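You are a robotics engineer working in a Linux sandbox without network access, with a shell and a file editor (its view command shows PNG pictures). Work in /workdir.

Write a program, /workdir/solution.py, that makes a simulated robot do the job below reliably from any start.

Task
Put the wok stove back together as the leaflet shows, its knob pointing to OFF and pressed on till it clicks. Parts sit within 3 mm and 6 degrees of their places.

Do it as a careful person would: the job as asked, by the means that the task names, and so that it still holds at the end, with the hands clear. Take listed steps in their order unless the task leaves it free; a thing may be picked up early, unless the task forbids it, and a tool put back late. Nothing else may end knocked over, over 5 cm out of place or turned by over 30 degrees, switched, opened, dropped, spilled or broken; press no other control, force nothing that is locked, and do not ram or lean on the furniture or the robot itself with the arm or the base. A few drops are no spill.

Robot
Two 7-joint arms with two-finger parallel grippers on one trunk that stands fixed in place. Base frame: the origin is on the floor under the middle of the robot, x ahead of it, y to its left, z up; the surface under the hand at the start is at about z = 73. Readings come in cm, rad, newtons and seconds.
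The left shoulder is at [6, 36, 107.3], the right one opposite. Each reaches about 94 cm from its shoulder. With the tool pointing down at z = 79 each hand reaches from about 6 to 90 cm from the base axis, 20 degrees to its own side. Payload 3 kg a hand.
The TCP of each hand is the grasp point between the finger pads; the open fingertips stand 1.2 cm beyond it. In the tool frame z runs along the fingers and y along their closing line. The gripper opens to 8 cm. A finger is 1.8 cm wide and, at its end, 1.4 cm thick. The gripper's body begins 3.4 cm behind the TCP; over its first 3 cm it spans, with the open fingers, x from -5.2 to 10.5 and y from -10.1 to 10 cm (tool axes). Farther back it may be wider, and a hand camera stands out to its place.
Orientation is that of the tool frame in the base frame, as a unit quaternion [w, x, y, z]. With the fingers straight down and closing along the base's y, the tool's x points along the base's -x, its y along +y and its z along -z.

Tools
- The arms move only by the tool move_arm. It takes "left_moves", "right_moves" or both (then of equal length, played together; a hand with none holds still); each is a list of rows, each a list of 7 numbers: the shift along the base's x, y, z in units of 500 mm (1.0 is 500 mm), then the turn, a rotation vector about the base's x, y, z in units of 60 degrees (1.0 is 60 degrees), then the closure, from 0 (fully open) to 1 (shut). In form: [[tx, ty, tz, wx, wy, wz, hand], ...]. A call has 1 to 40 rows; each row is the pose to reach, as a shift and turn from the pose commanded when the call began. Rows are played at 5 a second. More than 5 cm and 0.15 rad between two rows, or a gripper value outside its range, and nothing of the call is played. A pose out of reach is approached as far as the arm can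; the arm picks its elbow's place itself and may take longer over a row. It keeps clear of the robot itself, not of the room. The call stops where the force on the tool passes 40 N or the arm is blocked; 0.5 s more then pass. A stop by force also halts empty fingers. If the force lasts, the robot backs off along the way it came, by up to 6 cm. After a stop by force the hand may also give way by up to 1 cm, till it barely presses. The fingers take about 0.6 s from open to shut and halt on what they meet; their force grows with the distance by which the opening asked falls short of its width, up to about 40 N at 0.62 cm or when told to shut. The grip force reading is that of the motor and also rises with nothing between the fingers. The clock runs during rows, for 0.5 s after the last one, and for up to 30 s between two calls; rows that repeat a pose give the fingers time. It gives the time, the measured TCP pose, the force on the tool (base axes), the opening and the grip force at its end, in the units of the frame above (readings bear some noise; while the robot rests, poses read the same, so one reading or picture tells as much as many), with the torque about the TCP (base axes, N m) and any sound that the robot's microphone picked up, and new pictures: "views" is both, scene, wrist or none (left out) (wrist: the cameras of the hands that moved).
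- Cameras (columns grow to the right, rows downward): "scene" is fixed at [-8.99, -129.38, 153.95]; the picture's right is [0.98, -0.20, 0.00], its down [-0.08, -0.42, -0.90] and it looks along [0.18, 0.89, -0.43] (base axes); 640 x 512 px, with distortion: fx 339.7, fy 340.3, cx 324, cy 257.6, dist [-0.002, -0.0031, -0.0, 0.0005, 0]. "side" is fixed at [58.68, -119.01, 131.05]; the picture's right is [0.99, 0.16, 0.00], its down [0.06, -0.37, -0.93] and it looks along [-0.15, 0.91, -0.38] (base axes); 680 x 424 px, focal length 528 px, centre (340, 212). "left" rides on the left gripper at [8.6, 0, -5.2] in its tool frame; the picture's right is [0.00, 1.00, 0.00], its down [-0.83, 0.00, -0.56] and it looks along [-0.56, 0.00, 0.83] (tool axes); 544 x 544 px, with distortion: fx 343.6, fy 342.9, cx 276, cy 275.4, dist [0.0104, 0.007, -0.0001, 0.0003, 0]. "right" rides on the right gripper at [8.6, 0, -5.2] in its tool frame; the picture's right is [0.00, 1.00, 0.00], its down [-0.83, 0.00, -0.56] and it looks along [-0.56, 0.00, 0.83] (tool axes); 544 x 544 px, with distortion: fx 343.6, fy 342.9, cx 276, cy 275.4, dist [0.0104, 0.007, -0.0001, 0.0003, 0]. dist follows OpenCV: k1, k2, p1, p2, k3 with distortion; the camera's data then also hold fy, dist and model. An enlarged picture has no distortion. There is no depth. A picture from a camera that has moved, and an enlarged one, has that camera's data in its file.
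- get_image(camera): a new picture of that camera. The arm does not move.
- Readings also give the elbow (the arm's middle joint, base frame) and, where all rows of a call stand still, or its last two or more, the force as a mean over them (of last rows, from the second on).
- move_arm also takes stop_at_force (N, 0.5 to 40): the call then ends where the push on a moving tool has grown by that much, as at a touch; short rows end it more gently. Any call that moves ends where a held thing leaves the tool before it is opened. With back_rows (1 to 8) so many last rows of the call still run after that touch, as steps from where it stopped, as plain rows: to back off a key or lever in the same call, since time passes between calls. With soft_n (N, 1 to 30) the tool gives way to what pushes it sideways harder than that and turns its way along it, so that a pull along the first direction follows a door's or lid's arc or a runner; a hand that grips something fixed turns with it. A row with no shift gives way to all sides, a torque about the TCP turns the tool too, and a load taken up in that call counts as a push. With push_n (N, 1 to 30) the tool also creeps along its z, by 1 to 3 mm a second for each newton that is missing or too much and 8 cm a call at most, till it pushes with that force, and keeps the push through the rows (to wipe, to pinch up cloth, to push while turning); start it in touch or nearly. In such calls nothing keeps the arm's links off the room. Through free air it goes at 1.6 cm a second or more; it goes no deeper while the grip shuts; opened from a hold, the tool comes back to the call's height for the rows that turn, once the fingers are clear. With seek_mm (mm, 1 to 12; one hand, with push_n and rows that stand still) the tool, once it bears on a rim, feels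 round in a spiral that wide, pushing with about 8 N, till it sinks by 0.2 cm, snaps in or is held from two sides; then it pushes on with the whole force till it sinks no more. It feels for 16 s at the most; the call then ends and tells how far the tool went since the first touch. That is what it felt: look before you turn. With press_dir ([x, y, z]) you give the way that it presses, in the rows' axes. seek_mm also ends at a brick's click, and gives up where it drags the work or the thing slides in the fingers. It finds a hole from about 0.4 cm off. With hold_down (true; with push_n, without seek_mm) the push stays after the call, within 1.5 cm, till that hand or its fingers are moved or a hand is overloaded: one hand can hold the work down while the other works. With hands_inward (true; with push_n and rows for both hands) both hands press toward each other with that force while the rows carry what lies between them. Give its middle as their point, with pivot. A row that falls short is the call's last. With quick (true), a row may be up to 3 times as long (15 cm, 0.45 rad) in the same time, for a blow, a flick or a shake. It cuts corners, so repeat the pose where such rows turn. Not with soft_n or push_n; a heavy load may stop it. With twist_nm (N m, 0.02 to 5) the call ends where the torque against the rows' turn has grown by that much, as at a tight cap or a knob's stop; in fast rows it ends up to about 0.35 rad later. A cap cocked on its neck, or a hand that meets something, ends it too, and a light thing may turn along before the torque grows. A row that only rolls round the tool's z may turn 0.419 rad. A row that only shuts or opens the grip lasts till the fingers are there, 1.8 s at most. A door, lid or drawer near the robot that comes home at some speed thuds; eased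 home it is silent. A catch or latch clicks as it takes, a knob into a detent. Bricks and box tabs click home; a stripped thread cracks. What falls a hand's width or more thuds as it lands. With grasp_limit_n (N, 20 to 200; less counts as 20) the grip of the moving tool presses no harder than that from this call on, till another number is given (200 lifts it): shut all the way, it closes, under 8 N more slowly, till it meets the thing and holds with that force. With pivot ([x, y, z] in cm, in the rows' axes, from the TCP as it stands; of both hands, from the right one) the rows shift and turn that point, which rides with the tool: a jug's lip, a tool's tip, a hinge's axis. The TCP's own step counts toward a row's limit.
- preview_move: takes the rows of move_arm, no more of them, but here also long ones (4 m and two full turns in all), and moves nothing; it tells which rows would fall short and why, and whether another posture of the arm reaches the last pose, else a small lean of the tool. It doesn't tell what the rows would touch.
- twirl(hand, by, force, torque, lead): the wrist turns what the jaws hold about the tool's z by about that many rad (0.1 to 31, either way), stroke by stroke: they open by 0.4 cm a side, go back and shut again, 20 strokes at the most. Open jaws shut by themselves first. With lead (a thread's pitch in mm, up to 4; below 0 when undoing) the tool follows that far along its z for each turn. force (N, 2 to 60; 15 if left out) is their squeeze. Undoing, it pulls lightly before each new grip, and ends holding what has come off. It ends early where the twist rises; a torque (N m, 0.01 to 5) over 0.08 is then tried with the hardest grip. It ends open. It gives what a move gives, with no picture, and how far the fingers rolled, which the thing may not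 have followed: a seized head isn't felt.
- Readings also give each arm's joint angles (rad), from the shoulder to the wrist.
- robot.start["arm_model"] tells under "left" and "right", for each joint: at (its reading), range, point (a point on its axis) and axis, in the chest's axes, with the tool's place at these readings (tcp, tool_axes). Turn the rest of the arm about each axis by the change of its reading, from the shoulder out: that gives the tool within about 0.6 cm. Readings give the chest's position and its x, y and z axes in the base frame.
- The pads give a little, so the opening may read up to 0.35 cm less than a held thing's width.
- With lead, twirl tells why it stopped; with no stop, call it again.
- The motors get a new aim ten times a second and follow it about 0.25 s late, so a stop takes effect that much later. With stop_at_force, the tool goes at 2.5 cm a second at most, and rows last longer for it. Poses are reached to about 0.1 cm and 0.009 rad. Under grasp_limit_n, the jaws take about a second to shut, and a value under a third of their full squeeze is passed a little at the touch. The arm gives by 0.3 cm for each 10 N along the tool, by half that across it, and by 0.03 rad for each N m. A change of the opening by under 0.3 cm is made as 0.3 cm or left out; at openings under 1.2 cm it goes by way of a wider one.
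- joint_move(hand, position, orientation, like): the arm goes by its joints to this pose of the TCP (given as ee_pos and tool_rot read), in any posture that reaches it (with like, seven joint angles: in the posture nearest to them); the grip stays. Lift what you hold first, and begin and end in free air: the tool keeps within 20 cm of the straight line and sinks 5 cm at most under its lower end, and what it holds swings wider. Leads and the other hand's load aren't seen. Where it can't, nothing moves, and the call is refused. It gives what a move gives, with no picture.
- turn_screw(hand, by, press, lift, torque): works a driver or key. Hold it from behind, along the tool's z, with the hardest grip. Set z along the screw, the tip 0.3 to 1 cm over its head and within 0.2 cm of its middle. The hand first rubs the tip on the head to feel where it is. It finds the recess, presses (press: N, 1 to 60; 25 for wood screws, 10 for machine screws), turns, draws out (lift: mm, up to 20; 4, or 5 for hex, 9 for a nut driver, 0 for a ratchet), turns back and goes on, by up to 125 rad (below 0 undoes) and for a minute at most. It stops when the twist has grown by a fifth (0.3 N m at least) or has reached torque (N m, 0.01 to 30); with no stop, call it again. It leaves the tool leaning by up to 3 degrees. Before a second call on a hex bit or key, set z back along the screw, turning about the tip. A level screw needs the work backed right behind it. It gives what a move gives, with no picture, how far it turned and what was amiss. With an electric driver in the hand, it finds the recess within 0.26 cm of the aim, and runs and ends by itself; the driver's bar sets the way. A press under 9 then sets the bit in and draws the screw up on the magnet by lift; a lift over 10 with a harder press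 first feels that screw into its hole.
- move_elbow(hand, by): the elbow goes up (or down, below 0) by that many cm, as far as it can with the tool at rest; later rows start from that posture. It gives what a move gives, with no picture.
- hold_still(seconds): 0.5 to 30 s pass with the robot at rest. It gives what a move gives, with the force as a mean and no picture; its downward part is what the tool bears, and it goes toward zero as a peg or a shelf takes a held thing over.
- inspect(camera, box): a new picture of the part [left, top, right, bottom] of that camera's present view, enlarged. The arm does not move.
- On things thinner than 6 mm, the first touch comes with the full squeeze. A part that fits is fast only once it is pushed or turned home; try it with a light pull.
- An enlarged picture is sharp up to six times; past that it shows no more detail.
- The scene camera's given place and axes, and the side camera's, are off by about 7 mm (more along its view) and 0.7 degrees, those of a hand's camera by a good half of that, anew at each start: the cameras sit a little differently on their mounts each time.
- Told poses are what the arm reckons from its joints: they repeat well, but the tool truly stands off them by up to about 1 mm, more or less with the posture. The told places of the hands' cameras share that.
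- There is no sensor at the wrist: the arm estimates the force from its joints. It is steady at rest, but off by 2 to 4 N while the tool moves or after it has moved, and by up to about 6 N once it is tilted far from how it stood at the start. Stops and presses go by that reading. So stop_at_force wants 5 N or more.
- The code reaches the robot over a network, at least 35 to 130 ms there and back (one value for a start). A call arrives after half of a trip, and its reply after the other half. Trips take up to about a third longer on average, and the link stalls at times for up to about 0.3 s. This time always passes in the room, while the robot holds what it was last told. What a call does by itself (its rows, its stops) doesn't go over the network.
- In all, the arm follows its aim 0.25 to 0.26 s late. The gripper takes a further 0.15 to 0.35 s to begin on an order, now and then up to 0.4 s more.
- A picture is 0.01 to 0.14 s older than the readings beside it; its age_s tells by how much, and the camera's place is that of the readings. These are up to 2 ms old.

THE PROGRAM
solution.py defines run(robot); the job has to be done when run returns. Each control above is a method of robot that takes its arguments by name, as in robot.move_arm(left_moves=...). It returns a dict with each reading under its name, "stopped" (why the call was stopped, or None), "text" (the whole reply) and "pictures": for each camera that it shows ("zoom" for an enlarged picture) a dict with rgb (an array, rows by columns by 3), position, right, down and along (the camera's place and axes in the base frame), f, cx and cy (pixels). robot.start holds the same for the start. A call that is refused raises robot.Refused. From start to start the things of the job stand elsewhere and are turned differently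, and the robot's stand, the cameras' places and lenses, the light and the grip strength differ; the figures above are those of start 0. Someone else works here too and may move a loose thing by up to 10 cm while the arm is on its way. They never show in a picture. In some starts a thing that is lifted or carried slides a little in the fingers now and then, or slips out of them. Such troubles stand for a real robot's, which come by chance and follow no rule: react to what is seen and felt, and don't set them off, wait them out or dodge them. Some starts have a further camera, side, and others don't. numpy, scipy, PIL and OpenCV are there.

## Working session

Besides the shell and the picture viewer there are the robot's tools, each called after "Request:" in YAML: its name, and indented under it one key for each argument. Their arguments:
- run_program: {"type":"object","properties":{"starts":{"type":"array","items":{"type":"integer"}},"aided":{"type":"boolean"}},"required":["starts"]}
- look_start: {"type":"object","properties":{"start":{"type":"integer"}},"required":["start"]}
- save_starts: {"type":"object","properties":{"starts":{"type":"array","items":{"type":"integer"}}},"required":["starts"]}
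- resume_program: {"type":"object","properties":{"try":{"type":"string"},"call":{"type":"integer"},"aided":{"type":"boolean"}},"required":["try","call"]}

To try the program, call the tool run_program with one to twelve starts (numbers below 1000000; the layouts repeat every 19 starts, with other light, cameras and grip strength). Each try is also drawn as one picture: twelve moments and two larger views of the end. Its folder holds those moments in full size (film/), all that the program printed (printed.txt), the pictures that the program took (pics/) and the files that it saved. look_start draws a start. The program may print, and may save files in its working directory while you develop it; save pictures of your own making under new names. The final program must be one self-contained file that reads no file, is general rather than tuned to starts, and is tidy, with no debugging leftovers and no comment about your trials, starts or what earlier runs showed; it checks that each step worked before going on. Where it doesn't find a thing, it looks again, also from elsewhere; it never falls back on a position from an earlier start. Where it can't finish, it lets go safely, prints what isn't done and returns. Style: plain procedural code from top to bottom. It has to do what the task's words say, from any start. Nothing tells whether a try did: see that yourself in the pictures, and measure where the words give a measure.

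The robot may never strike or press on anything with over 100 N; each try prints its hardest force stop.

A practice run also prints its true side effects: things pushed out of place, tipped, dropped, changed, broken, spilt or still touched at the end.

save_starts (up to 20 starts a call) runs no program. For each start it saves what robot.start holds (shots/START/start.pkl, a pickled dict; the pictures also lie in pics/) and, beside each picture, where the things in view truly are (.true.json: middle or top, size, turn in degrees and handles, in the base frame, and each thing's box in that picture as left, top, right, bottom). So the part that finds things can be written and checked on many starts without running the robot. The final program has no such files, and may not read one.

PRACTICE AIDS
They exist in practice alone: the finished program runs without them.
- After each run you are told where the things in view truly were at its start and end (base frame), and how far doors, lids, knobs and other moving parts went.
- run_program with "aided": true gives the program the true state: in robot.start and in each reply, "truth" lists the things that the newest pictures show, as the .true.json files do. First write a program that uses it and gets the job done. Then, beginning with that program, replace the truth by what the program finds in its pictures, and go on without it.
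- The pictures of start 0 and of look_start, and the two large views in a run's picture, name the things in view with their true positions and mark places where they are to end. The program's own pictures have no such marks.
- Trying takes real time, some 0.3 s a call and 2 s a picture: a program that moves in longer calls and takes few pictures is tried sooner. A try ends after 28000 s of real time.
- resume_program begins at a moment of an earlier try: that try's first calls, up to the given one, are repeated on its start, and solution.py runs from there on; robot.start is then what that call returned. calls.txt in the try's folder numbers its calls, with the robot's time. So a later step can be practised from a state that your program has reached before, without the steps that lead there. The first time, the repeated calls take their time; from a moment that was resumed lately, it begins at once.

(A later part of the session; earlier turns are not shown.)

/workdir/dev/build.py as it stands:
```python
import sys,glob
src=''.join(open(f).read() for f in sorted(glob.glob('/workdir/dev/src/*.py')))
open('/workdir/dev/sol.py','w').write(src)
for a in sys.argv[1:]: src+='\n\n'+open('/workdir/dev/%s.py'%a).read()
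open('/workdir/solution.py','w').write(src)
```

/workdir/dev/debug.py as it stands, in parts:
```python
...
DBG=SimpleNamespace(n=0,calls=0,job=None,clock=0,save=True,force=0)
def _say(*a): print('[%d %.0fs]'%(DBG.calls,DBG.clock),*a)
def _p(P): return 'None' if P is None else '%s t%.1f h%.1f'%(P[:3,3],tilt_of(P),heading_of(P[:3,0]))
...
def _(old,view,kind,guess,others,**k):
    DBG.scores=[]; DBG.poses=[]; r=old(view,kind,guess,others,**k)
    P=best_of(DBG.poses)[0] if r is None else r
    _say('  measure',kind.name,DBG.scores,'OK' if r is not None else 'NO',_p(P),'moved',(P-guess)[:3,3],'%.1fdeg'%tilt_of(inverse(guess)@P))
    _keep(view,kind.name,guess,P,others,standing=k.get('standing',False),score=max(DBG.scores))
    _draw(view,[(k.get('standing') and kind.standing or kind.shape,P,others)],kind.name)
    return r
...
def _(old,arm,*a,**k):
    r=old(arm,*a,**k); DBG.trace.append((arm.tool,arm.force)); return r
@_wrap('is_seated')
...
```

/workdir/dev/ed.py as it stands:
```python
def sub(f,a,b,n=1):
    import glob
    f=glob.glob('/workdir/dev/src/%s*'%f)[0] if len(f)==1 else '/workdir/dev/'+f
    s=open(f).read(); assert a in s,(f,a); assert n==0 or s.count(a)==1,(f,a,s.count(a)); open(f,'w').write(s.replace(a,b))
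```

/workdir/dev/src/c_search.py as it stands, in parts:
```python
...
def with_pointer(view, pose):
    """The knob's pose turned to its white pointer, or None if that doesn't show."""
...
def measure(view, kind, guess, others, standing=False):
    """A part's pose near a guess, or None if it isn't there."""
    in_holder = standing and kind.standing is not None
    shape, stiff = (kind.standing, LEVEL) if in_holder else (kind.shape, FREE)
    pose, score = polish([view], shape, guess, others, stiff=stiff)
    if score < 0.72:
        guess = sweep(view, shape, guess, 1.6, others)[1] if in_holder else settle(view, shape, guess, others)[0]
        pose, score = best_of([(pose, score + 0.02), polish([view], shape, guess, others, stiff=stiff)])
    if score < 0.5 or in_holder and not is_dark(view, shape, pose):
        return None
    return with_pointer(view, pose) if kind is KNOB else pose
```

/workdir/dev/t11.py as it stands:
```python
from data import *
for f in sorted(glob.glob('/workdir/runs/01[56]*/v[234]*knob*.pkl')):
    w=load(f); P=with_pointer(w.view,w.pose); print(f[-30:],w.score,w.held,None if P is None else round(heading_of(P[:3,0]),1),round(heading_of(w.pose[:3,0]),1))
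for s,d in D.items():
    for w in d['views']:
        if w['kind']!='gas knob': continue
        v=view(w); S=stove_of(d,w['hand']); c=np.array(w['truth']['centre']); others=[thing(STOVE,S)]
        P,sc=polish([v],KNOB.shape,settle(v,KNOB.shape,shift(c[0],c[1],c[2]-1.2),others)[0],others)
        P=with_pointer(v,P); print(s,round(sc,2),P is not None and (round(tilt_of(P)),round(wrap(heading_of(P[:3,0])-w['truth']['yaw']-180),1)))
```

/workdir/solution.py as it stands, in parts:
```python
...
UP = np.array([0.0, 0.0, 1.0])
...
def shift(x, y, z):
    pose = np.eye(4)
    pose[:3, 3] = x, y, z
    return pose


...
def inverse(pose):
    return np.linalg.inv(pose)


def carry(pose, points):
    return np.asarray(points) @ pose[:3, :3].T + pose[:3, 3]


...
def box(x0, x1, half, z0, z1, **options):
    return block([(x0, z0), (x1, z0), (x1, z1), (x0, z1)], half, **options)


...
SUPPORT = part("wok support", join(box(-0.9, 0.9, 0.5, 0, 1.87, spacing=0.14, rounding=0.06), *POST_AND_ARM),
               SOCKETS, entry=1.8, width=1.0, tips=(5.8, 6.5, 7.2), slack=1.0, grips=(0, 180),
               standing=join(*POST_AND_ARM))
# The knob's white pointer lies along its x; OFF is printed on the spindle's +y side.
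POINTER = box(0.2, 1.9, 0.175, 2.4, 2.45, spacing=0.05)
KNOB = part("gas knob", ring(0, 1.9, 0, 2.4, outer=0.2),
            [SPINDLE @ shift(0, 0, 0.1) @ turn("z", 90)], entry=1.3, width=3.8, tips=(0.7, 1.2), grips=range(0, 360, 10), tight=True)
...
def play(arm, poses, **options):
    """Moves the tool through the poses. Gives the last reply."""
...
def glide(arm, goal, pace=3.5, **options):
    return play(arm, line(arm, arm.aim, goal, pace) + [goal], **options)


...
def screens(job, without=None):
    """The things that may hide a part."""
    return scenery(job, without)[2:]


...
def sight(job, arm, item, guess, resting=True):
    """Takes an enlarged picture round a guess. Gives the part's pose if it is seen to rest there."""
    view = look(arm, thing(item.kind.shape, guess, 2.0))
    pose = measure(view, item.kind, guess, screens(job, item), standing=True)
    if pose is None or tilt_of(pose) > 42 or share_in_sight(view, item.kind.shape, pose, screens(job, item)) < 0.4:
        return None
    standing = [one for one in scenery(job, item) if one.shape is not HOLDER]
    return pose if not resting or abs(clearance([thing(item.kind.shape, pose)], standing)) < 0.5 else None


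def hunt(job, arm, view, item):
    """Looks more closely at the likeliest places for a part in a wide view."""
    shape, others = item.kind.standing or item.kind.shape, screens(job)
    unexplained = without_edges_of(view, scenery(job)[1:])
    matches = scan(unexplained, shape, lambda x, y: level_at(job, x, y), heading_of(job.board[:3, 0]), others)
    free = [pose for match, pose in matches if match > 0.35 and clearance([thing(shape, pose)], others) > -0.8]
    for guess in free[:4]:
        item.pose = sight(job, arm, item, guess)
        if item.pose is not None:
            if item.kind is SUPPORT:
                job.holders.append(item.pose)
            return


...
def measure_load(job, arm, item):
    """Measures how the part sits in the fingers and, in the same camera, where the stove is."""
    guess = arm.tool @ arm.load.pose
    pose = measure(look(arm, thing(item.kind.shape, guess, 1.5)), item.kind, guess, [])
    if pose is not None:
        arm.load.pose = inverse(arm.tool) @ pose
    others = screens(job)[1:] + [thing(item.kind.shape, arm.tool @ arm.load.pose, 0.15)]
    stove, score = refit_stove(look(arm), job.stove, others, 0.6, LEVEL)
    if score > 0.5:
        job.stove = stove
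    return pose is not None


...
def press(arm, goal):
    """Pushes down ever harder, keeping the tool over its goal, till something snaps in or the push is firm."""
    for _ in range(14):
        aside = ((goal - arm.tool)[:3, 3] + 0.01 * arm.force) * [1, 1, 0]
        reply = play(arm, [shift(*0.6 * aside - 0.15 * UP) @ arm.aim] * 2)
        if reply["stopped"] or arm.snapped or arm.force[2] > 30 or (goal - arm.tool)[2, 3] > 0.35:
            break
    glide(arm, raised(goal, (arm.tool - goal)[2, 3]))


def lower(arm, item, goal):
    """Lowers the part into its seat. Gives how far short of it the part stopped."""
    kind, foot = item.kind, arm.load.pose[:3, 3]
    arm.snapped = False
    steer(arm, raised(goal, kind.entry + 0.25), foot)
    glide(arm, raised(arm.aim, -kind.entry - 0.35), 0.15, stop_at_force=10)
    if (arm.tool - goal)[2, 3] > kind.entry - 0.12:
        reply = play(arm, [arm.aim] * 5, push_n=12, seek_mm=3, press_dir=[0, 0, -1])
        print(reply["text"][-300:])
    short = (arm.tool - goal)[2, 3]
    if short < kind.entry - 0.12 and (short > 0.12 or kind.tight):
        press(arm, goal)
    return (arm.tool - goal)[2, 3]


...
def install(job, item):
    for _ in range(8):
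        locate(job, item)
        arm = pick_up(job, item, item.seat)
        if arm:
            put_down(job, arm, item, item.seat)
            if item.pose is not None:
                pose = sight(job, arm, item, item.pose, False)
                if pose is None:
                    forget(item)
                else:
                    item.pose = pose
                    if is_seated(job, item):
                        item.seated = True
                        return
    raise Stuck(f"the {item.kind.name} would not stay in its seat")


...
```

```bash
cd /workdir; grep -n -A22 "^def with_pointer" runs/016_start44/solution.py; cd dev; OMP_NUM_THREADS=1 python3 build.py; OMP_NUM_THREADS=1 python3 t11.py; cat data.py
```

```text
480:def with_pointer(view, pose):
481-    """The knob's pose turned to its white pointer, or None if no such bright stripe shows."""
482-    headings, radii, sides = np.arange(0, 360, 2), np.arange(0.4, 1.65, 0.05), np.arange(-0.36, 0.37, 0.02)
483-    stripe = np.stack(np.meshgrid(radii, sides, 2.44), -1).reshape(-1, 3)
484-    pixels = np.array([project(view, carry(pose @ turn("z", heading), stripe)) for heading in headings])
485-    light = sample(view.image, pixels).mean(2).reshape(len(headings), len(sides), len(radii))
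486-    light -= np.maximum(light[:, :6].mean(1), light[:, -6:].mean(1))[:, None]
487-    contrast = np.median(light[:, 8:-8].mean(1), axis=1)
488-    if contrast.max() < 0.04:
489-        return None
490-    best = light[contrast.argmax()]
491-    weights = (best / best.max(0).clip(0.01)).clip(0.3, 0.7) - 0.299
492-    slope = np.polyfit(radii, sides @ weights / weights.sum(0), 1)[0]
493-    return pose @ turn("z", headings[contrast.argmax()] + np.degrees(slope))
494-
495-
496-def is_dark(view, shape, pose):
497-    """Whether the picture is clearly darker within a model's outline than it is on the whole."""
498-    inside = project(view, carry(pose, shape.edges[:, 0] - 0.3 * shape.edges[:, 2:].sum(1)))
499-    return np.median(sample(view.image, inside[None])) < 0.87 * np.median(view.image)
500-
501-
502-def measure(view, kind, guess, others, standing=False):
0.9 0.68 s/015_start0/v317_gas_knob.pkl 0.93 False -87.4 -86.8
0.88 0.72 s/015_start0/v320_gas_knob.pkl 0.89 False -87.4 -87.8
0.89 0.69 s/015_start0/v326_gas_knob.pkl 0.94 False -87.4 -86.5
0.85 0.67 s/015_start0/v329_gas_knob.pkl 0.87 False -87.2 -86.5
0.88 0.77 s/015_start0/v337_gas_knob.pkl 0.86 True 88.0 89.4
0.9 0.6 s/015_start0/v346_gas_knob.pkl 0.85 False 89.2 90.1
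0.76 0.52 s/015_start0/v350_gas_knob.pkl 0.51 False 32.3 -1.1
0.61 0.44 s/015_start0/v351_gas_knob.pkl 0.54 False None 0.4
0.03 0.1 s/015_start0/v352_gas_knob.pkl 0.15 False None 1.5
0.92 0.76 s/015_start0/v359_gas_knob.pkl 0.79 False -88.6 6.5
0.21 0.5 s/015_start0/v360_gas_knob.pkl 0.5 False -112.0 0.5
0.52 0.29 s/015_start0/v364_gas_knob.pkl 0.52 False None 6.8
0.55 0.38 s/015_start0/v365_gas_knob.pkl 0.41 False None 0.9
0.47 0.42 s/015_start0/v366_gas_knob.pkl 0.45 False None 1.3
0.29 0.28 s/015_start0/v367_gas_knob.pkl 0.29 False None 1.1
0.24 0.42 s/015_start0/v372_gas_knob.pkl 0.35 False None 1.1
0.22 0.17 s/015_start0/v373_gas_knob.pkl 0.26 False None 4.1
0.04 0.06 s/015_start0/v381_gas_knob.pkl 0.28 False None 1.8
-0.02 0.3 s/015_start0/v388_gas_knob.pkl 0.47 False None 2.1
0.03 0.19 s/015_start0/v392_gas_knob.pkl 0.35 False None -5.1
0.55 0.44 s/015_start0/v393_gas_knob.pkl 0.31 False None 13.5
0.91 0.8 /016_start39/v357_gas_knob.pkl 0.84 False -164.9 -165.0
0.9 0.75 /016_start39/v360_gas_knob.pkl 0.81 False -164.7 -165.0
0.51 0.52 /016_start39/v367_gas_knob.pkl 0.77 True 94.2 90.1
0.85 0.56 /016_start39/v387_gas_knob.pkl 0.84 False 92.7 90.8
0.95 0.92 /016_start40/v366_gas_knob.pkl 0.82 False -122.7 -122.7
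0.93 0.75 /016_start40/v369_gas_knob.pkl 0.91 False -123.0 -122.7
0.96 0.87 /016_start40/v377_gas_knob.pkl 0.95 True 89.3 89.4
0.93 0.88 /016_start40/v393_gas_knob.pkl 0.94 False 89.9 89.9
0.91 0.75 /016_start41/v324_gas_knob.pkl 0.89 False -175.2 -175.4
0.9 0.71 /016_start41/v327_gas_knob.pkl 0.83 False -175.5 -175.4
0.67 0.57 /016_start41/v334_gas_knob.pkl 0.79 True 92.2 90.6
0.87 0.66 /016_start41/v354_gas_knob.pkl 0.89 False 90.1 90.1
0.92 0.68 /016_start44/v384_gas_knob.pkl 0.86 False -122.0 -121.6
0.92 0.72 /016_start44/v387_gas_knob.pkl 0.86 False -120.8 -121.6
0.9 0.73 /016_start44/v395_gas_knob.pkl 0.85 True 90.8 91.0
0.89 0.78 /016_start44/v419_gas_knob.pkl 0.8 False 90.4 90.3
0.92 0.72 /016_start45/v409_gas_knob.pkl 0.9 False -156.6 -156.8
0.9 0.68 /016_start45/v412_gas_knob.pkl 0.87 False -156.2 -156.4
0.68 0.83 /016_start45/v420_gas_knob.pkl 0.81 True 89.8 90.3
0.89 0.73 /016_start45/v439_gas_knob.pkl 0.9 False 90.4 90.3
0.92 0.93 19 0.75 (0, np.float64(-0.2))
0.92 0.91 20 0.9 (0, np.float64(-0.1))
0.93 0.68 21 0.91 (0, np.float64(0.6))
0.92 0.93 22 0.91 (0, np.float64(0.1))
0.93 0.96 23 0.95 (0, np.float64(0.4))
0.91 0.81 24 0.95 (0, np.float64(-0.5))
0.91 0.83 25 0.86 (21, np.float64(0.3))
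0.92 0.52 26 0.91 (0, np.float64(-1.0))
0.9 0.9 27 0.87 (0, np.float64(0.1))
0.93 0.84 28 0.92 (0, np.float64(0.2))
0.88 0.51 29 0.85 (26, np.float64(-1.4))
0.92 0.94 30 0.79 (0, np.float64(-0.0))
0.92 0.88 31 0.78 (0, np.float64(-0.3))
0.91 0.87 32 0.93 (0, np.float64(0.1))
0.93 0.86 33 0.74 (0, np.float64(-0.7))
0.92 0.9 34 0.86 (1, np.float64(-0.0))
0.91 0.85 35 0.95 (0, np.float64(0.4))
0.92 0.88 36 0.7 (0, np.float64(0.5))
0.92 0.85 37 0.92 (0, np.float64(-0.5))
from util import *
D={}
for f in sorted(glob.glob('/workdir/runs/01[01]_start*/data.pkl')):
    s=int(f.split('start')[1].split('/')[0]); D[s]=pickle.load(open(f,'rb'))
def truth(s):
    return json.load(open('/workdir/shots/%d/pics/000_scene.true.json'%(s%19)))['things']
def view(w): return make_view(w['picture'],w['camera'],[thing(fingers(8.0),w['tool'],0.15)])
def stove_of(d,hand): return d['stoves'][0 if hand=='right' else 1]
```

```bash
cd /workdir/dev; cat > /tmp/e1.py <<'EOF'
from ed import sub
import re
f='/workdir/dev/src/c_search.py'; s=open(f).read()
a=s.index('def with_pointer'); b=s.index('def is_dark')
old=open('/workdir/runs/016_start44/solution.py').read()
s=s[:a]+old[old.index('def with_pointer'):old.index('def is_dark')]+s[b:]
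open(f,'w').write(s)
sub('c','''    return with_pointer(view, pose) if kind is KNOB else pose
''','''    pointed = with_pointer(view, pose) if kind is KNOB else pose
    return pose if held and pointed is None else pointed
''')
sub('c','def measure(view, kind, guess, others, standing=False):','def measure(view, kind, guess, others, held=False):')
sub('c','in_holder = standing and kind.standing is not None','in_holder = kind is SUPPORT and not held')
sub('a','''# The knob's white pointer lies along its x; OFF is printed on the spindle's +y side.
POINTER = box(0.2, 1.9, 0.175, 2.4, 2.45, spacing=0.05)
''','''# The knob's white pointer lies along its x; OFF is printed on the spindle's +y side.
''')
sub('e','screens(job, item), standing=True)','screens(job, item))')
sub('g','item.kind, guess, [])','item.kind, guess, [], held=True)')
sub('debug.py',"standing=k.get('standing',False)","standing=not k.get('held')")
sub('debug.py',"k.get('standing') and kind.standing","not k.get('held') and kind.standing")
sub('g','''    for _ in range(14):
        aside = ((goal - arm.tool)[:3, 3] + 0.01 * arm.force) * [1, 1, 0]
        reply = play(arm, [shift(*0.6 * aside - 0.15 * UP) @ arm.aim] * 2)
        if reply["stopped"] or arm.snapped or arm.force[2] > 30 or''','''    for _ in range(25):
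        aside = ((goal - arm.tool)[:3, 3] + 0.01 * arm.force) * [1, 1, 0]
        step = np.clip(0.015 * (33 - arm.force[2]), 0.08, 0.25)
        reply = play(arm, [shift(*0.6 * aside - step * UP) @ arm.aim] * 2)
        if reply["stopped"] or arm.snapped or arm.force[2] > 32 or''')
sub('g','''    if (arm.tool - goal)[2, 3] > kind.entry - 0.12:
        reply = play(arm, [arm.aim] * 5, push_n=12, seek_mm=3, press_dir=[0, 0, -1])
        print(reply["text"][-300:])
    short = (arm.tool - goal)[2, 3]
    if short < kind.entry - 0.12 and''','''    if (arm.tool - goal)[2, 3] > 0.8 * kind.entry:
        play(arm, [arm.aim] * 5, push_n=12, seek_mm=3, press_dir=[0, 0, -1])
    short = (arm.tool - goal)[2, 3]
    if short < 0.8 * kind.entry and''')
sub('g','''                pose = sight(job, arm, item, item.pose, False)
''','''                pose = sight(job, arm, item, job.stove @ item.seat if item.kind is SUPPORT else item.pose, False)
''')
sub('e','''        if item.pose is not None:
            if item.kind is SUPPORT:
                job.holders.append(item.pose)
            return
''','''        if item.pose is not None and carry(inverse(job.board), item.pose[:3, 3])[0] > 16:
            # The leaflet's drawings look like the parts, but they shift when seen from elsewhere.
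            glide(arm, shift(-3, -8 * arm.side, 0) @ arm.aim)
            again = sight(job, arm, item, item.pose)
            if item.kind is SUPPORT or again is None or np.linalg.norm((again - item.pose)[:3, 3]) > 0.5:
                item.pose = None
        if item.pose is not None:
            if item.kind is SUPPORT:
                job.holders.append(item.pose)
            return
''')
sub('debug.py',"    r=old(arm,*a,**k); DBG.trace.append((arm.tool,arm.force)); return r","""    o=arm.opening; r=old(arm,*a,**k); DBG.trace.append((arm.tool,arm.force))
    if arm.load is not None and abs(o-arm.opening)>0.06 and arm.asked==0: _say('OPENING CHANGED',o,arm.opening,_p(arm.tool))
    return r""")
sub('odd.py',"'None')","'None','CHANGED')")
EOF
PYTHONPATH=. python3 /tmp/e1.py; python3 build.py debug
```

```text
(no output)
```

Request:
run_program:
  starts: [42,46,47,48,49,50,51,52,53,54,55,56]

```text
start 42: the program ran to its end; ended at 262 s after 168 calls; force stops 0; side effects: none; picture: runs/023_start42/film.png
truly, at the start (base frame, cm): drip pan middle [75.8, 33.9, 75.0], turned -172.0 degrees; burner base middle [77.8, -22.5, 76.5], turned -90.0 degrees; flame ring middle [77.8, -35.5, 74.9], turned -90.0 degrees; ring cap middle [60.4, -27.4, 74.9], turned -20.0 degrees; burner crown middle [87.0, -3.8, 74.3], turned -168.0 degrees; centre cap middle [48.8, -8.0, 74.0], turned -47.0 degrees; wok support middle [58.6, 34.0, 78.8], turned 0.0 degrees; wok support middle [58.6, 28.5, 78.8], turned 0.0 degrees; wok support middle [58.6, 23.0, 78.8], turned 0.0 degrees; wok support middle [58.6, 17.5, 78.8], turned 0.0 degrees; gas knob middle [47.0, -26.7, 74.2], turned 165.0 degrees; wok stove middle [67.9, -2.0, 78.6], turned -90.0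 degrees; blue draining board middle [67.3, -2.0, 74.5], turned -90.0 degrees; stove leaflet middle [94.3, -32.0, 86.3], turned -90.0 degrees
truly, at the end (base frame, cm): drip pan middle [69.2, -2.0, 82.0], turned -169.0 degrees; burner base middle [69.1, -1.9, 83.6], turned -90.0 degrees; flame ring middle [69.1, -1.9, 84.3], turned -90.0 degrees; ring cap middle [69.1, -1.9, 85.0], turned -17.0 degrees; burner crown middle [87.0, -3.8, 74.3], turned -168.0 degrees; centre cap middle [48.8, -8.0, 74.0], turned -47.0 degrees; wok support middle [58.6, 34.0, 78.8], turned 0.0 degrees; wok support middle [58.6, 28.5, 78.8], turned 0.0 degrees; wok support middle [58.6, 23.0, 78.8], turned 0.0 degrees; wok support middle [58.6, 17.5, 78.8], turned 0.0 degrees; gas knob middle [47.0, -26.7, 74.2], turned 165.0 degrees
163s] PICKED burner base 2.14
[104 167s]   measure burner base [0.82] OK [69.03 -1.9  83.81] t0.2 h1.0 moved [ 0.03 -0.01  0.02] 0.2deg
[105 167s]   stove 0.75 [69.13 -1.86 81.22] t0.1 h-0.3 moved [0.08 0.02 0.  ]
[110 175s] lower short 0.04 off [0.04 0.02 0.04] yaw 0 reach 9.1
[115 182s]   measure burner base [0.81] OK [69.15 -1.85 81.34] t0.0 h0.8 moved [-0.    0.01 -0.03] 0.1deg
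[115 182s] SEATED burner base [0.02 0.02 0.02] t0.1 h1.1
[115 182s] plan flame ring right cost 0.8 yaw -0 lean 0 [0.   4.34 1.92] reach 7.9 (0.3s)
[118 187s]   measure flame ring [0.78] OK [ 77.83 -35.34  74.24] t0.1 h-0.2 moved [-0.01  0.18  0.09] 0.1deg
[118 187s] plan flame ring right cost 0.8 yaw -0 lean 0 [0.   4.34 1.92] reach 7.9 (0.3s)
[121 191s]   measure flame ring [0.74] OK [ 77.85 -35.38  74.24] t0.1 h0.0 moved [ 0.02 -0.04 -0.  ] 0.2deg
[125 199s] PICKED flame ring 1.67
[128 204s]   measure flame ring [0.78] OK [69.11 -1.81 85.19] t0.4 h0.0 moved [-0.05  0.04 -0.03] 0.4deg
[129 204s]   stove 0.92 [69.07 -1.87 81.23] t0.1 h-0.4 moved [-0.06 -0.    0.  ]
[131 208s] lower short 0.00 off [-0.01  0.02  0.  ] yaw -0 reach 6.7
[136 214s]   measure flame ring [0.85] OK [69.07 -1.85 83.64] t0.1 h0.8 moved [0.04 0.08 0.08] 0.2deg
[136 214s] SEATED flame ring [0.   0.02 0.02] t0.1 h1.2
[136 214s] plan ring cap right cost 2.8 yaw -0 lean 0 [ 0.   -4.19  1.6 ] reach 24.9 (1.2s)
[139 220s]   measure ring cap [0.82] OK [ 60.51 -27.25  74.24] t0.3 h-0.5 moved [0.07 0.05 0.02] 0.3deg
[139 220s] plan ring cap right cost 2.8 yaw -0 lean 0 [-0.   -4.19  1.6 ] reach 24.8 (1.1s)
[142 225s]   measure ring cap [0.81] OK [ 60.48 -27.29  74.26] t0.1 h-0.4 moved [-0.03 -0.04  0.02] 0.3deg
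[146 232s] PICKED ring cap 2.36
[149 236s]   measure ring cap [0.77] OK [69.08 -1.83 85.91] t0.7 h-0.2 moved [ 0.06  0.06 -0.11] 0.6deg
[150 236s]   stove 0.84 [69.11 -1.85 81.23] t0.1 h-0.2 moved [0.04 0.02 0.  ]
[156 244s] lower short 0.02 off [0.04 0.08 0.04] yaw -0 reach 10.9
[161 251s]   measure ring cap [0.8] OK [69.16 -1.77 84.33] t0.3 h0.2 moved [-0.   -0.    0.15] 0.1deg
[161 251s] SEATED ring cap [0.05 0.08 0.01] t0.3 h0.4
[161 251s] survey (64, -1, 0, -15)
[164 254s]   measure burner crown [0.82] OK [86.98 -3.88 73.09] t0.9 h0.2 moved [ 0.93 -0.19 -1.13] 0.9deg
[166 256s]   measure burner crown [0.84] OK [86.97 -3.9  73.  ] t1.3 h0.2 moved [-0.01 -0.03 -0.09] 0.5deg
[166 256s] missing []
[166 256s] plan burner crown None
Not done: there is no way to take hold of the burner crown
[168 262s] cpu 27

start 46: the program ran to its end; ended at 549 s after 368 calls; force stops 0; side effects: none; picture: runs/023_start46/film.png
truly, at the start (base frame, cm): drip pan middle [75.2, 35.0, 75.0], turned -49.0 degrees; burner base middle [77.8, -22.5, 76.5], turned -90.0 degrees; flame ring middle [77.8, -35.5, 74.9], turned -90.0 degrees; ring cap middle [63.8, -35.5, 74.9], turned -90.0 degrees; burner crown middle [66.6, -24.9, 75.5], turned -178.0 degrees; centre cap middle [45.6, -20.7, 73.8], turned 0.0 degrees; wok support middle [58.6, 34.0, 78.8], turned 0.0 degrees; wok support middle [58.6, 28.5, 78.8], turned 0.0 degrees; wok support middle [58.6, 23.0, 78.8], turned 0.0 degrees; wok support middle [58.6, 17.5, 78.8], turned 0.0 degrees; gas knob middle [54.0, -38.1, 75.4], turned -108.0 degrees; wok stove middle [67.9, -2.0, 78.6], turned -90.0 degrees; blue draining board middle [67.3, -2.0, 74.5], turned -90.0 degrees
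truly, at the end (base frame, cm): drip pan middle [69.1, -1.9, 82.0], turned -54.0 degrees; burner base middle [69.1, -2.0, 83.6], turned -90.0 degrees; flame ring middle [69.1, -1.9, 84.3], turned -91.0 degrees; ring cap middle [69.1, -1.9, 85.0], turned -90.0 degrees; burner crown middle [69.0, -2.0, 85.5], turned -179.0 degrees; centre cap middle [69.1, -2.0, 86.9], turned -1.0 degrees; wok support middle [75.4, 4.4, 85.8], turned 45.0 degrees; wok support middle [62.8, -8.3, 85.8], turned -135.0 degrees; wok support middle [62.7, 4.4, 85.8], turned 135.0 degrees; wok support middle [75.5, -8.3, 85.8], turned -45.0 degrees; gas knob middle [56.1, -2.0, 82.5], turned -91.0 degrees
n wok support left cost 0.9 yaw -0 lean 0 [0. 0. 7.] reach 26.0 (0.0s)
[289 431s]   measure wok support [0.91] OK [59.81 28.55 74.26] t0.0 h-0.3 moved [-0.02 -0.   -0.  ] 0.0deg
[293 438s] PICKED wok support 1.0
[297 445s]   measure wok support [0.85] OK [61.78 -9.2  84.05] t0.4 h-135.7 moved [ 0.01 -0.14  0.  ] 0.6deg
[298 445s]   stove 0.81 [69.3  -1.98 81.26] t0.1 h-0.0 moved [ 0.23 -0.1  -0.  ]
[304 454s] lower short -0.01 off [ 0.03  0.05 -0.01] yaw -135 reach 8.7
[309 460s]   measure wok support [0.88] OK [62.1  -9.17 81.24] t0.1 h-135.2 moved [0.02 0.02 0.  ] 0.0deg
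[309 460s] SEATED wok support [-0.03  0.   -0.  ] t0.0 h-0.1
[309 460s] plan wok support left cost 1.5 yaw -180 lean 0 [-0.  0.  7.] reach 25.0 (0.1s)
[312 465s]   measure wok support [0.87] OK [59.87 22.96 74.26] t0.0 h-0.2 moved [-0.01 -0.08 -0.  ] 0.0deg
[312 465s] plan wok support left cost 1.2 yaw -180 lean 0 [0. 0. 7.] reach 24.9 (0.1s)
[315 469s]   measure wok support [0.83] OK [59.88 22.97 74.26] t0.0 h0.0 moved [ 0.01  0.01 -0.  ] 0.0deg
[319 476s] PICKED wok support 1.0
[323 483s]   measure wok support [0.86] OK [62.22  5.   83.97] t0.4 h134.5 moved [ 0.13 -0.21 -0.1 ] 0.5deg
[324 483s]   stove 0.77 [69.2  -1.98 81.26] t0.1 h-0.2 moved [-0.09  0.01 -0.  ]
[330 492s] lower short -0.07 off [-0.03  0.03 -0.07] yaw -45 reach 16.8
[335 499s]   measure wok support [0.81] OK [62.04  5.23 81.28] t0.1 h135.1 moved [ 0.03 -0.03  0.  ] 0.0deg
[335 499s] SEATED wok support [-0.04 -0.    0.  ] t0.0 h0.3
[335 499s] plan gas knob right cost 0.2 yaw -18 lean 0 [-0.   0.   1.9] reach 31.3 (0.4s)
[339 507s]   measure gas knob [0.95] OK [ 54.01 -38.08  74.18] t0.5 h71.9 moved [-0.05 -0.01  0.04] 0.3deg
[339 507s] plan gas knob right cost 0.1 yaw -18 lean 0 [-0.  -0.   1.9] reach 31.4 (0.3s)
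[342 511s]   measure gas knob [0.91] OK [ 53.99 -38.08  74.22] t0.6 h71.9 moved [-0.03 -0.    0.04] 0.1deg
[346 518s] PICKED gas knob 3.73
[349 523s]   measure gas knob [0.8] OK [56.25 -1.99 83.69] t0.7 h90.8 moved [ 0.01 -0.07  0.01] 1.0deg
[350 523s]   stove 0.54 [69.06 -1.91 81.26] t0.1 h0.4 moved [-0.14  0.07 -0.  ]
[360 536s] SOUND heard snap
[361 537s] press [0.06 0.05 0.  ][-2.  -1.4 16.1] [-0.01  0.04 -0.11][-1.7 -0.1 20.1] [-0.01  0.04 -0.11][0.7 0.  1.1] 5
[361 537s] lower short -0.11 off [ 0.04  0.01 -0.11] yaw -1 reach 20.3
[366 543s]   measure gas knob [0.83] OK [56.09 -1.93 81.27] t0.4 h89.5 moved [0.03 0.01 0.03] 0.4deg
[366 543s] SEATED gas knob [ 0.05 -0.03 -0.08] t0.4 h-0.8
[368 548s] cpu 37

start 47: the program ran to its end; ended at 626 s after 402 calls; force stops 1, the hardest at 40 N; side effects: none; picture: runs/023_start47/film.png
truly, at the start (base frame, cm): drip pan middle [73.2, 37.6, 75.0], turned 14.0 degrees; burner base middle [77.8, -12.5, 76.5], turned -90.0 degrees; flame ring middle [76.0, -27.4, 74.9], turned -4.0 degrees; ring cap middle [63.8, -25.5, 74.9], turned -90.0 degrees; burner crown middle [66.3, -12.5, 75.5], turned -90.0 degrees; centre cap middle [52.5, -10.4, 75.0], turned -32.0 degrees; wok support middle [58.6, 44.0, 78.8], turned 0.0 degrees; wok support middle [58.6, 38.5, 78.8], turned 0.0 degrees; wok support middle [58.6, 33.0, 78.8], turned 0.0 degrees; wok support middle [58.6, 27.5, 78.8], turned 0.0 degrees; gas knob middle [45.3, -18.6, 74.2], turned -124.0 degrees; wok stove middle [67.9, 8.0, 78.6], turned -90.0 degrees
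truly, at the end (base frame, cm): drip pan middle [69.2, 8.0, 82.0], turned 19.0 degrees; burner base middle [69.0, 8.0, 83.6], turned -90.0 degrees; flame ring middle [69.0, 8.0, 84.3], turned -7.0 degrees; ring cap middle [69.0, 8.0, 85.0], turned -90.0 degrees; burner crown middle [69.0, 8.0, 85.5], turned -90.0 degrees; centre cap middle [69.0, 8.0, 86.9], turned -22.0 degrees; wok support middle [75.4, 14.3, 85.8], turned 45.0 degrees; wok support middle [62.7, 14.4, 85.8], turned 134.0 degrees; wok support middle [62.8, 1.6, 85.8], turned -135.0 degrees; wok support middle [75.5, 1.6, 85.8], turned -45.0 degrees; gas knob middle [56.1, 8.0, 82.5], turned -90.0 degrees; green tray middle [42.3, -68.5, 74.5], turned -90.0 degrees
99
[331 518s]   measure wok support [0.79] OK [62.18  1.03 84.03] t0.5 h-135.1 moved [0.21 0.15 0.03] 0.3deg
[332 518s]   stove 0.82 [69.24  8.07 81.18] t0.1 h0.0 moved [0.02 0.02 0.  ]
[336 526s] lower short 0.01 off [-0.01  0.04  0.01] yaw -135 reach 14.6
[341 533s]   measure wok support [0.88] OK [62.06  0.84 81.19] t0.1 h-135.1 moved [ 0.04 -0.01  0.  ] 0.0deg
[341 533s] SEATED wok support [-0.02  0.03  0.  ] t0.0 h-0.1
[341 533s] plan wok support left cost 2.3 yaw -180 lean 0 [0. 0. 7.] reach 26.4 (0.1s)
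[344 538s]   measure wok support [0.85] OK [59.87 38.52 74.18] t0.0 h-0.0 moved [-0.04 -0.02 -0.  ] 0.0deg
[344 538s] plan wok support left cost 2.0 yaw -180 lean 0 [-0.  0.  7.] reach 26.4 (0.0s)
[347 542s]   measure wok support [0.84] OK [59.86 38.51 74.18] t0.0 h-0.1 moved [-0.01 -0.01 -0.  ] 0.0deg
[351 550s] PICKED wok support 0.99
[355 557s]   measure wok support [0.76] OK [62.22 15.13 83.96] t0.3 h136.0 moved [ 0.31 -0.12 -0.03] 0.5deg
[356 557s]   stove 0.69 [69.23  8.03 81.19] t0.1 h-0.1 moved [-0.   -0.04  0.  ]
[362 566s] lower short -0.06 off [-0.03 -0.07 -0.06] yaw -46 reach 20.8
[367 573s]   measure wok support [0.82] OK [62.   15.32 81.2 ] t0.1 h134.1 moved [-0.02  0.07  0.  ] 0.0deg
[367 573s] SEATED wok support [ 0.06 -0.03 -0.  ] t0.0 h-0.9
[367 573s] plan gas knob right cost 0.5 yaw -34 lean 0 [0.  0.  1.9] reach 35.7 (0.4s)
[371 582s]   measure gas knob [0.89] OK [ 45.32 -18.65  72.98] t0.3 h55.9 moved [ 0.03 -0.12 -0.  ] 0.4deg
[371 582s] plan gas knob right cost 0.2 yaw -34 lean 0 [0.  0.  1.9] reach 35.8 (0.3s)
[374 586s]   measure gas knob [0.84] OK [ 45.37 -18.66  72.99] t0.4 h56.3 moved [ 0.06 -0.02  0.02] 0.1deg
[378 593s] PICKED gas knob 3.73
[381 598s]   measure gas knob [0.74] OK [56.28  7.97 83.64] t0.1 h89.0 moved [ 0.07 -0.05  0.05] 0.2deg
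[382 598s]   stove 0.65 [69.12  8.03 81.19] t0.1 h-0.4 moved [-0.12 -0.01  0.  ]
[388 606s] STOP stopped in row 13 (right hand): the force on the tool changed by as much as was asked; the commanded pose now lies on the row's line, as far along as the tool got {'right': [2.0, -1.6, 2.1]}
[394 613s] SOUND heard snap
[395 614s] press [ 0.09 -0.02  0.05][-1.  -6.4 22.8] [ 0.09 -0.1  -0.06][ 1.1 -6.2 23. ] [ 0.09 -0.09 -0.06][ 3.8 -1.5  1.6] 7
[395 614s] lower short -0.06 off [-0.08 -0.1  -0.06] yaw 0 reach 13.6
[400 620s]   measure gas knob [0.77] OK [56.12  8.04 81.23] t0.3 h89.9 moved [ 0.   -0.05 -0.02] 0.1deg
[400 620s] SEATED gas knob [-0.08 -0.   -0.07] t0.3 h0.3
[402 626s] cpu 44

start 48: the program ran to its end; ended at 550 s after 362 calls; force stops 0; side effects: none; picture: runs/023_start48/film.png
truly, at the start (base frame, cm): drip pan middle [83.3, 33.9, 75.0], turned 151.0 degrees; burner base middle [82.8, -17.5, 76.5], turned -90.0 degrees; flame ring middle [82.8, -30.5, 74.9], turned -90.0 degrees; ring cap middle [68.8, -30.5, 74.9], turned -90.0 degrees; burner crown middle [71.3, -17.5, 75.5], turned -90.0 degrees; centre cap middle [64.0, -14.1, 75.0], turned -4.0 degrees; wok support middle [63.6, 39.0, 78.8], turned 0.0 degrees; wok support middle [63.6, 33.5, 78.8], turned 0.0 degrees; wok support middle [63.6, 28.0, 78.8], turned 0.0 degrees; wok support middle [63.6, 22.5, 78.8], turned 0.0 degrees; gas knob middle [54.0, -34.9, 74.9], turned -99.0 degrees; wok stove middle [72.9, 3.0, 78.6], turned -90.0 degrees; blue draining board middle [72.3, 3.0, 74.5], turned -90.0 degrees
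truly, at the end (base frame, cm): drip pan middle [74.2, 3.1, 82.0], turned 152.0 degrees; burner base middle [74.1, 3.0, 83.6], turned -90.0 degrees; flame ring middle [74.1, 3.1, 84.3], turned -90.0 degrees; ring cap middle [74.0, 3.0, 85.0], turned -91.0 degrees; burner crown middle [74.1, 3.0, 85.5], turned -90.0 degrees; centre cap middle [74.1, 3.0, 86.9], turned -4.0 degrees; wok support middle [67.8, -3.3, 85.8], turned -134.0 degrees; wok support middle [67.7, 9.4, 85.8], turned 135.0 degrees; wok support middle [80.5, 9.4, 85.8], turned 45.0 degrees; wok support middle [80.4, -3.3, 85.8], turned -45.0 degrees; gas knob middle [61.1, 3.0, 82.5], turned -91.0 degrees
t left cost 0.9 yaw 0 lean 0 [-0.  0.  7.] reach 21.4 (0.0s)
[285 431s]   measure wok support [0.86] OK [64.92 38.85 74.22] t0.0 h0.1 moved [0.02 0.01 0.  ] 0.0deg
[289 438s] PICKED wok support 0.99
[293 445s]   measure wok support [0.74] OK [67.16 -4.41 84.1 ] t0.5 h-134.4 moved [ 0.16 -0.08  0.04] 0.4deg
[294 445s]   stove 0.78 [74.15  2.95 81.22] t0.1 h0.3 moved [-0.08  0.09 -0.  ]
[300 455s] lower short 0.02 off [0.02 0.   0.02] yaw -135 reach 7.7
[305 461s]   measure wok support [0.86] OK [67.02 -4.32 81.23] t0.1 h-134.4 moved [ 0.04 -0.02 -0.  ] 0.0deg
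[305 461s] SEATED wok support [-0.02  0.04 -0.  ] t0.0 h0.3
[305 461s] plan wok support left cost 2.1 yaw -180 lean 0 [-0.  0.  7.] reach 21.6 (0.1s)
[308 466s]   measure wok support [0.81] OK [64.88 33.43 74.22] t0.0 h0.2 moved [ 0.11  0.08 -0.  ] 0.0deg
[308 466s] plan wok support left cost 1.8 yaw -180 lean 0 [-0. -0.  7.] reach 21.5 (0.0s)
[311 470s]   measure wok support [0.81] OK [64.81 33.43 74.22] t0.0 h-0.0 moved [-0.07 -0.   -0.  ] 0.0deg
[315 477s] PICKED wok support 0.99
[319 484s]   measure wok support [0.8] OK [67.01  9.86 84.07] t1.3 h135.1 moved [ 0.13 -0.25  0.04] 0.8deg
[320 484s]   stove 0.57 [74.26  2.87 81.22] t0.1 h0.1 moved [ 0.11 -0.08  0.  ]
[323 491s] lower short 0.02 off [0.   0.05 0.02] yaw -45 reach 14.8
[328 498s]   measure wok support [0.67, 0.67] OK [66.98 10.04 81.21] t0.1 h135.5 moved [-0.06 -0.02 -0.  ] 0.0deg
[328 498s] SEATED wok support [ 0.03  0.06 -0.  ] t0.0 h0.4
[328 498s] plan gas knob right cost 0.1 yaw -10 lean 0 [-0.   0.   1.9] reach 36.7 (0.2s)
[332 506s]   measure gas knob [0.85] OK [ 54.4  -35.07  73.78] t25.9 h81.3 moved [-0.12  0.18  0.05] 0.6deg
[332 506s] plan gas knob right cost 0.1 yaw -10 lean 0 [ 0.  -0.   1.9] reach 36.9 (0.2s)
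[335 510s]   measure gas knob [0.83] OK [ 54.39 -35.07  73.8 ] t26.0 h81.3 moved [-0.   -0.    0.02] 0.1deg
[339 517s] PICKED gas knob 3.72
[342 522s]   measure gas knob [0.79] OK [61.36  2.77 83.62] t1.0 h91.1 moved [ 0.12 -0.1  -0.02] 1.1deg
[343 522s]   stove 0.58 [74.14  2.98 81.22] t0.1 h0.2 moved [-0.12  0.11  0.  ]
[354 536s] SOUND heard snap
[355 537s] press [ 0.04 -0.02  0.01][-3.3 -5.8 22.6] [ 0.04 -0.05 -0.07][-3.4 -5.2 22.3] [ 0.04 -0.05 -0.07][-0.1 -0.4  2.3] 6
[355 537s] lower short -0.07 off [-0.05 -0.04 -0.07] yaw -1 reach 13.5
[360 543s]   measure gas knob [0.87] OK [61.12  2.87 81.29] t0.3 h89.6 moved [-0.07 -0.01  0.03] 0.3deg
[360 543s] SEATED gas knob [-0.06  0.03 -0.03] t0.3 h-0.6
[362 550s] cpu 40

start 49: the program ran to its end; ended at 575 s after 382 calls; force stops 0; side effects: none; picture: runs/023_start49/film.png
truly, at the start (base frame, cm): drip pan middle [80.9, 41.5, 75.0], turned 93.0 degrees; burner base middle [77.8, -12.5, 76.5], turned -90.0 degrees; flame ring middle [76.5, -28.0, 74.9], turned 9.0 degrees; ring cap middle [61.5, -25.5, 74.9], turned -113.0 degrees; burner crown middle [66.3, -12.5, 75.5], turned -90.0 degrees; centre cap middle [54.3, -13.8, 75.0], turned -88.0 degrees; wok support middle [58.6, 44.0, 78.8], turned 0.0 degrees; wok support middle [58.6, 38.5, 78.8], turned 0.0 degrees; wok support middle [58.6, 33.0, 78.8], turned 0.0 degrees; wok support middle [58.6, 27.5, 78.8], turned 0.0 degrees; gas knob middle [48.2, -28.1, 74.2], turned 139.0 degrees; wok stove middle [67.9, 8.0, 78.6], turned -90.0 degrees; blue draining board middle [67.3, 8.0, 74.5], turned -90.0 degrees; stove leaflet middle [94.3, -22.0, 86.3], turned -90.0 degrees
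truly, at the end (base frame, cm): drip pan middle [69.2, 8.0, 82.0], turned 97.0 degrees; burner base middle [69.0, 8.0, 83.6], turned -90.0 degrees; flame ring middle [69.0, 8.0, 84.3], turned 8.0 degrees; ring cap middle [69.1, 7.9, 85.0], turned -113.0 degrees; burner crown middle [69.0, 8.0, 85.5], turned -91.0 degrees; centre cap middle [69.1, 8.0, 86.9], turned -89.0 degrees; wok support middle [75.5, 14.3, 85.8], turned 45.0 degrees; wok support middle [62.7, 14.4, 85.8], turned 135.0 degrees; wok support middle [75.5, 1.7, 85.8], turned -45.0 degrees; wok support middle [62.8, 1.6, 85.8], turned -135.0 degrees; gas knob middle [56.1, 8.0, 82.5], turned -90.0 degrees; green tray middle [42.3, -68.5, 74.5], turned -90.0 degrees
t 0.11 off [-0.03  0.07  0.11] yaw -135 reach 14.6
[313 463s]   measure wok support [0.83] OK [62.18  0.69 81.21] t0.4 h-136.0 moved [0.1  0.06 0.  ] 0.0deg
[313 463s] SEATED wok support [-0.11  0.02 -0.  ] t0.0 h-0.1
[313 463s] plan wok support left cost 2.4 yaw -181 lean 0 [-0. -0.  7.] reach 26.2 (0.1s)
[316 468s]   measure wok support [0.85] OK [59.89 38.37 74.27] t0.0 h-0.9 moved [-0.26 -0.22 -0.  ] 0.0deg
[316 468s] plan wok support left cost 2.1 yaw -181 lean 0 [0. 0. 7.] reach 26.4 (0.0s)
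[319 471s]   measure wok support [0.67, 0.67] OK [60.1  38.36 74.27] t0.0 h-2.9 moved [ 0.21 -0.01  0.  ] 0.0deg
[323 478s] PICKED wok support 1.0
[327 486s]   measure wok support [0.72, 0.87] OK [62.63 14.67 84.08] t0.6 h133.6 moved [ 0.36 -0.38  0.02] 0.6deg
[328 486s]   stove 0.73 [69.22  7.91 81.27] t0.3 h-0.8 moved [-0.18  0.17  0.  ]
[331 488s]   measure wok support [0.84] OK [62.05 15.23 84.08] t0.9 h134.7 moved [-0.04  0.03  0.01] 0.8deg
[332 488s]   stove 0.73 [69.21  7.91 81.27] t0.3 h-0.8 moved [-0.02 -0.    0.  ]
[338 498s] lower short 0.02 off [0.03 0.04 0.02] yaw -46 reach 21.4
[343 504s]   measure wok support [0.8] OK [62.08 15.28 81.29] t0.3 h134.1 moved [-0.02  0.05 -0.  ] 0.0deg
[343 504s] SEATED wok support [ 0.05 -0.03 -0.  ] t0.0 h-0.1
[343 504s] plan gas knob right cost 7.3 yaw 29 lean 40 [-0.  -0.   2.7] reach 21.9 (6.4s)
[347 519s]   measure gas knob [0.71, 0.72] OK [ 48.3  -27.97  72.96] t0.4 h-41.4 moved [ 0.17 -0.09  0.01] 0.5deg
[347 519s] plan gas knob right cost 9.8 yaw 19 lean 40 [-0.   0.   2.7] reach 21.2 (6.6s)
[350 529s]   measure gas knob [0.84] OK [ 48.36 -27.95  72.98] t0.1 h-41.6 moved [0.05 0.02 0.01] 0.3deg
[354 537s] PICKED gas knob 3.65
[358 544s]   measure gas knob [0.85] OK [56.18  8.07 83.59] t0.8 h89.4 moved [-0.02 -0.04  0.02] 0.4deg
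[359 544s]   stove 0.64 [68.95  7.96 81.27] t0.3 h-0.0 moved [-0.26  0.05 -0.  ]
[365 552s] STOP stopped in row 8 (right hand): the force on the tool changed by as much as was asked; the commanded pose now lies on the row's line, as far along as the tool got {'right': [-1.2, -1.6, -1.6]}
[373 560s] SOUND heard snap
[374 560s] press [ 0.01  0.06 -0.02][-2.5 -2.4 11.5] [-0.05  0.06 -0.11][-2.6 -2.  16.1] [-0.04  0.06 -0.11][-1.2  1.4 -2.2] 9
[374 560s] lower short -0.11 off [ 0.06  0.03 -0.11] yaw 150 reach 16.4
[379 567s]   measure gas knob [0.82] OK [55.92  8.08 81.2 ] t0.8 h89.8 moved [-0.07  0.17 -0.04] 0.7deg
[379 567s] SEATED gas knob [ 0.12  0.03 -0.14] t0.6 h-0.2
[382 575s] cpu 50

start 50: the program ran to its end; ended at 593 s after 434 calls; force stops 0; side effects: none; picture: runs/023_start50/film.png
truly, at the start (base frame, cm): drip pan middle [84.0, 24.2, 75.0], turned 45.0 degrees; burner base middle [77.8, -22.5, 76.5], turned -90.0 degrees; flame ring middle [77.8, -35.5, 74.9], turned -90.0 degrees; ring cap middle [62.3, -43.9, 74.5], turned -77.0 degrees; burner crown middle [66.3, -22.5, 75.5], turned -90.0 degrees; centre cap middle [49.1, -24.7, 74.0], turned -151.0 degrees; wok support middle [58.6, 34.0, 78.8], turned 0.0 degrees; wok support middle [58.6, 28.5, 78.8], turned 0.0 degrees; wok support middle [58.6, 23.0, 78.8], turned 0.0 degrees; wok support middle [58.6, 17.5, 78.8], turned 0.0 degrees; gas knob middle [59.0, -32.8, 75.4], turned 43.0 degrees; wok stove middle [67.9, -2.0, 78.6], turned -90.0 degrees; blue draining board middle [67.3, -2.0, 74.5], turned -90.0 degrees
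truly, at the end (base frame, cm): drip pan middle [69.2, -1.9, 82.0], turned 28.0 degrees; burner base middle [69.2, -1.9, 83.6], turned -92.0 degrees; flame ring middle [69.3, -1.9, 84.3], turned -89.0 degrees; ring cap middle [69.4, -1.9, 85.0], turned -78.0 degrees; burner crown middle [69.2, -1.9, 85.5], turned -91.0 degrees; centre cap middle [69.2, -1.9, 86.9], turned -153.0 degrees; wok support middle [75.5, -8.3, 85.8], turned -45.0 degrees; wok support middle [62.8, -8.3, 85.8], turned -135.0 degrees; wok support middle [62.7, 4.4, 85.8], turned 135.0 degrees; wok support middle [75.5, 4.3, 85.8], turned 45.0 degrees; gas knob middle [56.1, -2.0, 82.5], turned -91.0 degrees
07  0.09 -0.  ]
[360 490s] lower short -0.06 off [ 0.12  0.05 -0.06] yaw -134 reach 9.0
[365 496s]   measure wok support [0.76] OK [61.77 -9.22 81.27] t0.8 h-132.0 moved [-0.   -0.14  0.  ] 0.0deg
[365 496s] SEATED wok support [ 0.11  0.09 -0.  ] t0.0 h0.2
[365 496s] plan wok support left cost 1.4 yaw -178 lean 0 [0. 0. 7.] reach 25.4 (0.1s)
[368 501s]   measure wok support [0.86] OK [59.8  23.17 74.13] t0.0 h2.4 moved [ 0.52  0.52 -0.  ] 0.0deg
[368 501s] plan wok support left cost 1.1 yaw -178 lean 0 [-0.  0.  7.] reach 25.1 (0.1s)
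[371 505s]   measure wok support [0.86] OK [59.77 23.17 74.13] t0.0 h2.4 moved [-0.03 -0.   -0.  ] 0.0deg
[375 511s] PICKED wok support 0.99
[379 518s]   measure wok support [0.84] OK [60.96  4.98 83.88] t1.7 h140.3 moved [-0.1  -0.37  0.03] 0.9deg
[380 518s]   stove 0.69 [69.22 -2.02 81.13] t0.8 h2.4 moved [ 0.61 -0.51 -0.  ]
[383 521s]   measure wok support [0.83] OK [61.65  4.91 83.86] t1.1 h136.9 moved [-0.06  0.02 -0.04] 0.2deg
[384 521s]   stove 0.69 [69.17 -2.04 81.13] t0.8 h2.4 moved [-0.06 -0.01  0.  ]
[390 530s] lower short 0.02 off [-0.04 -0.03  0.02] yaw -45 reach 16.7
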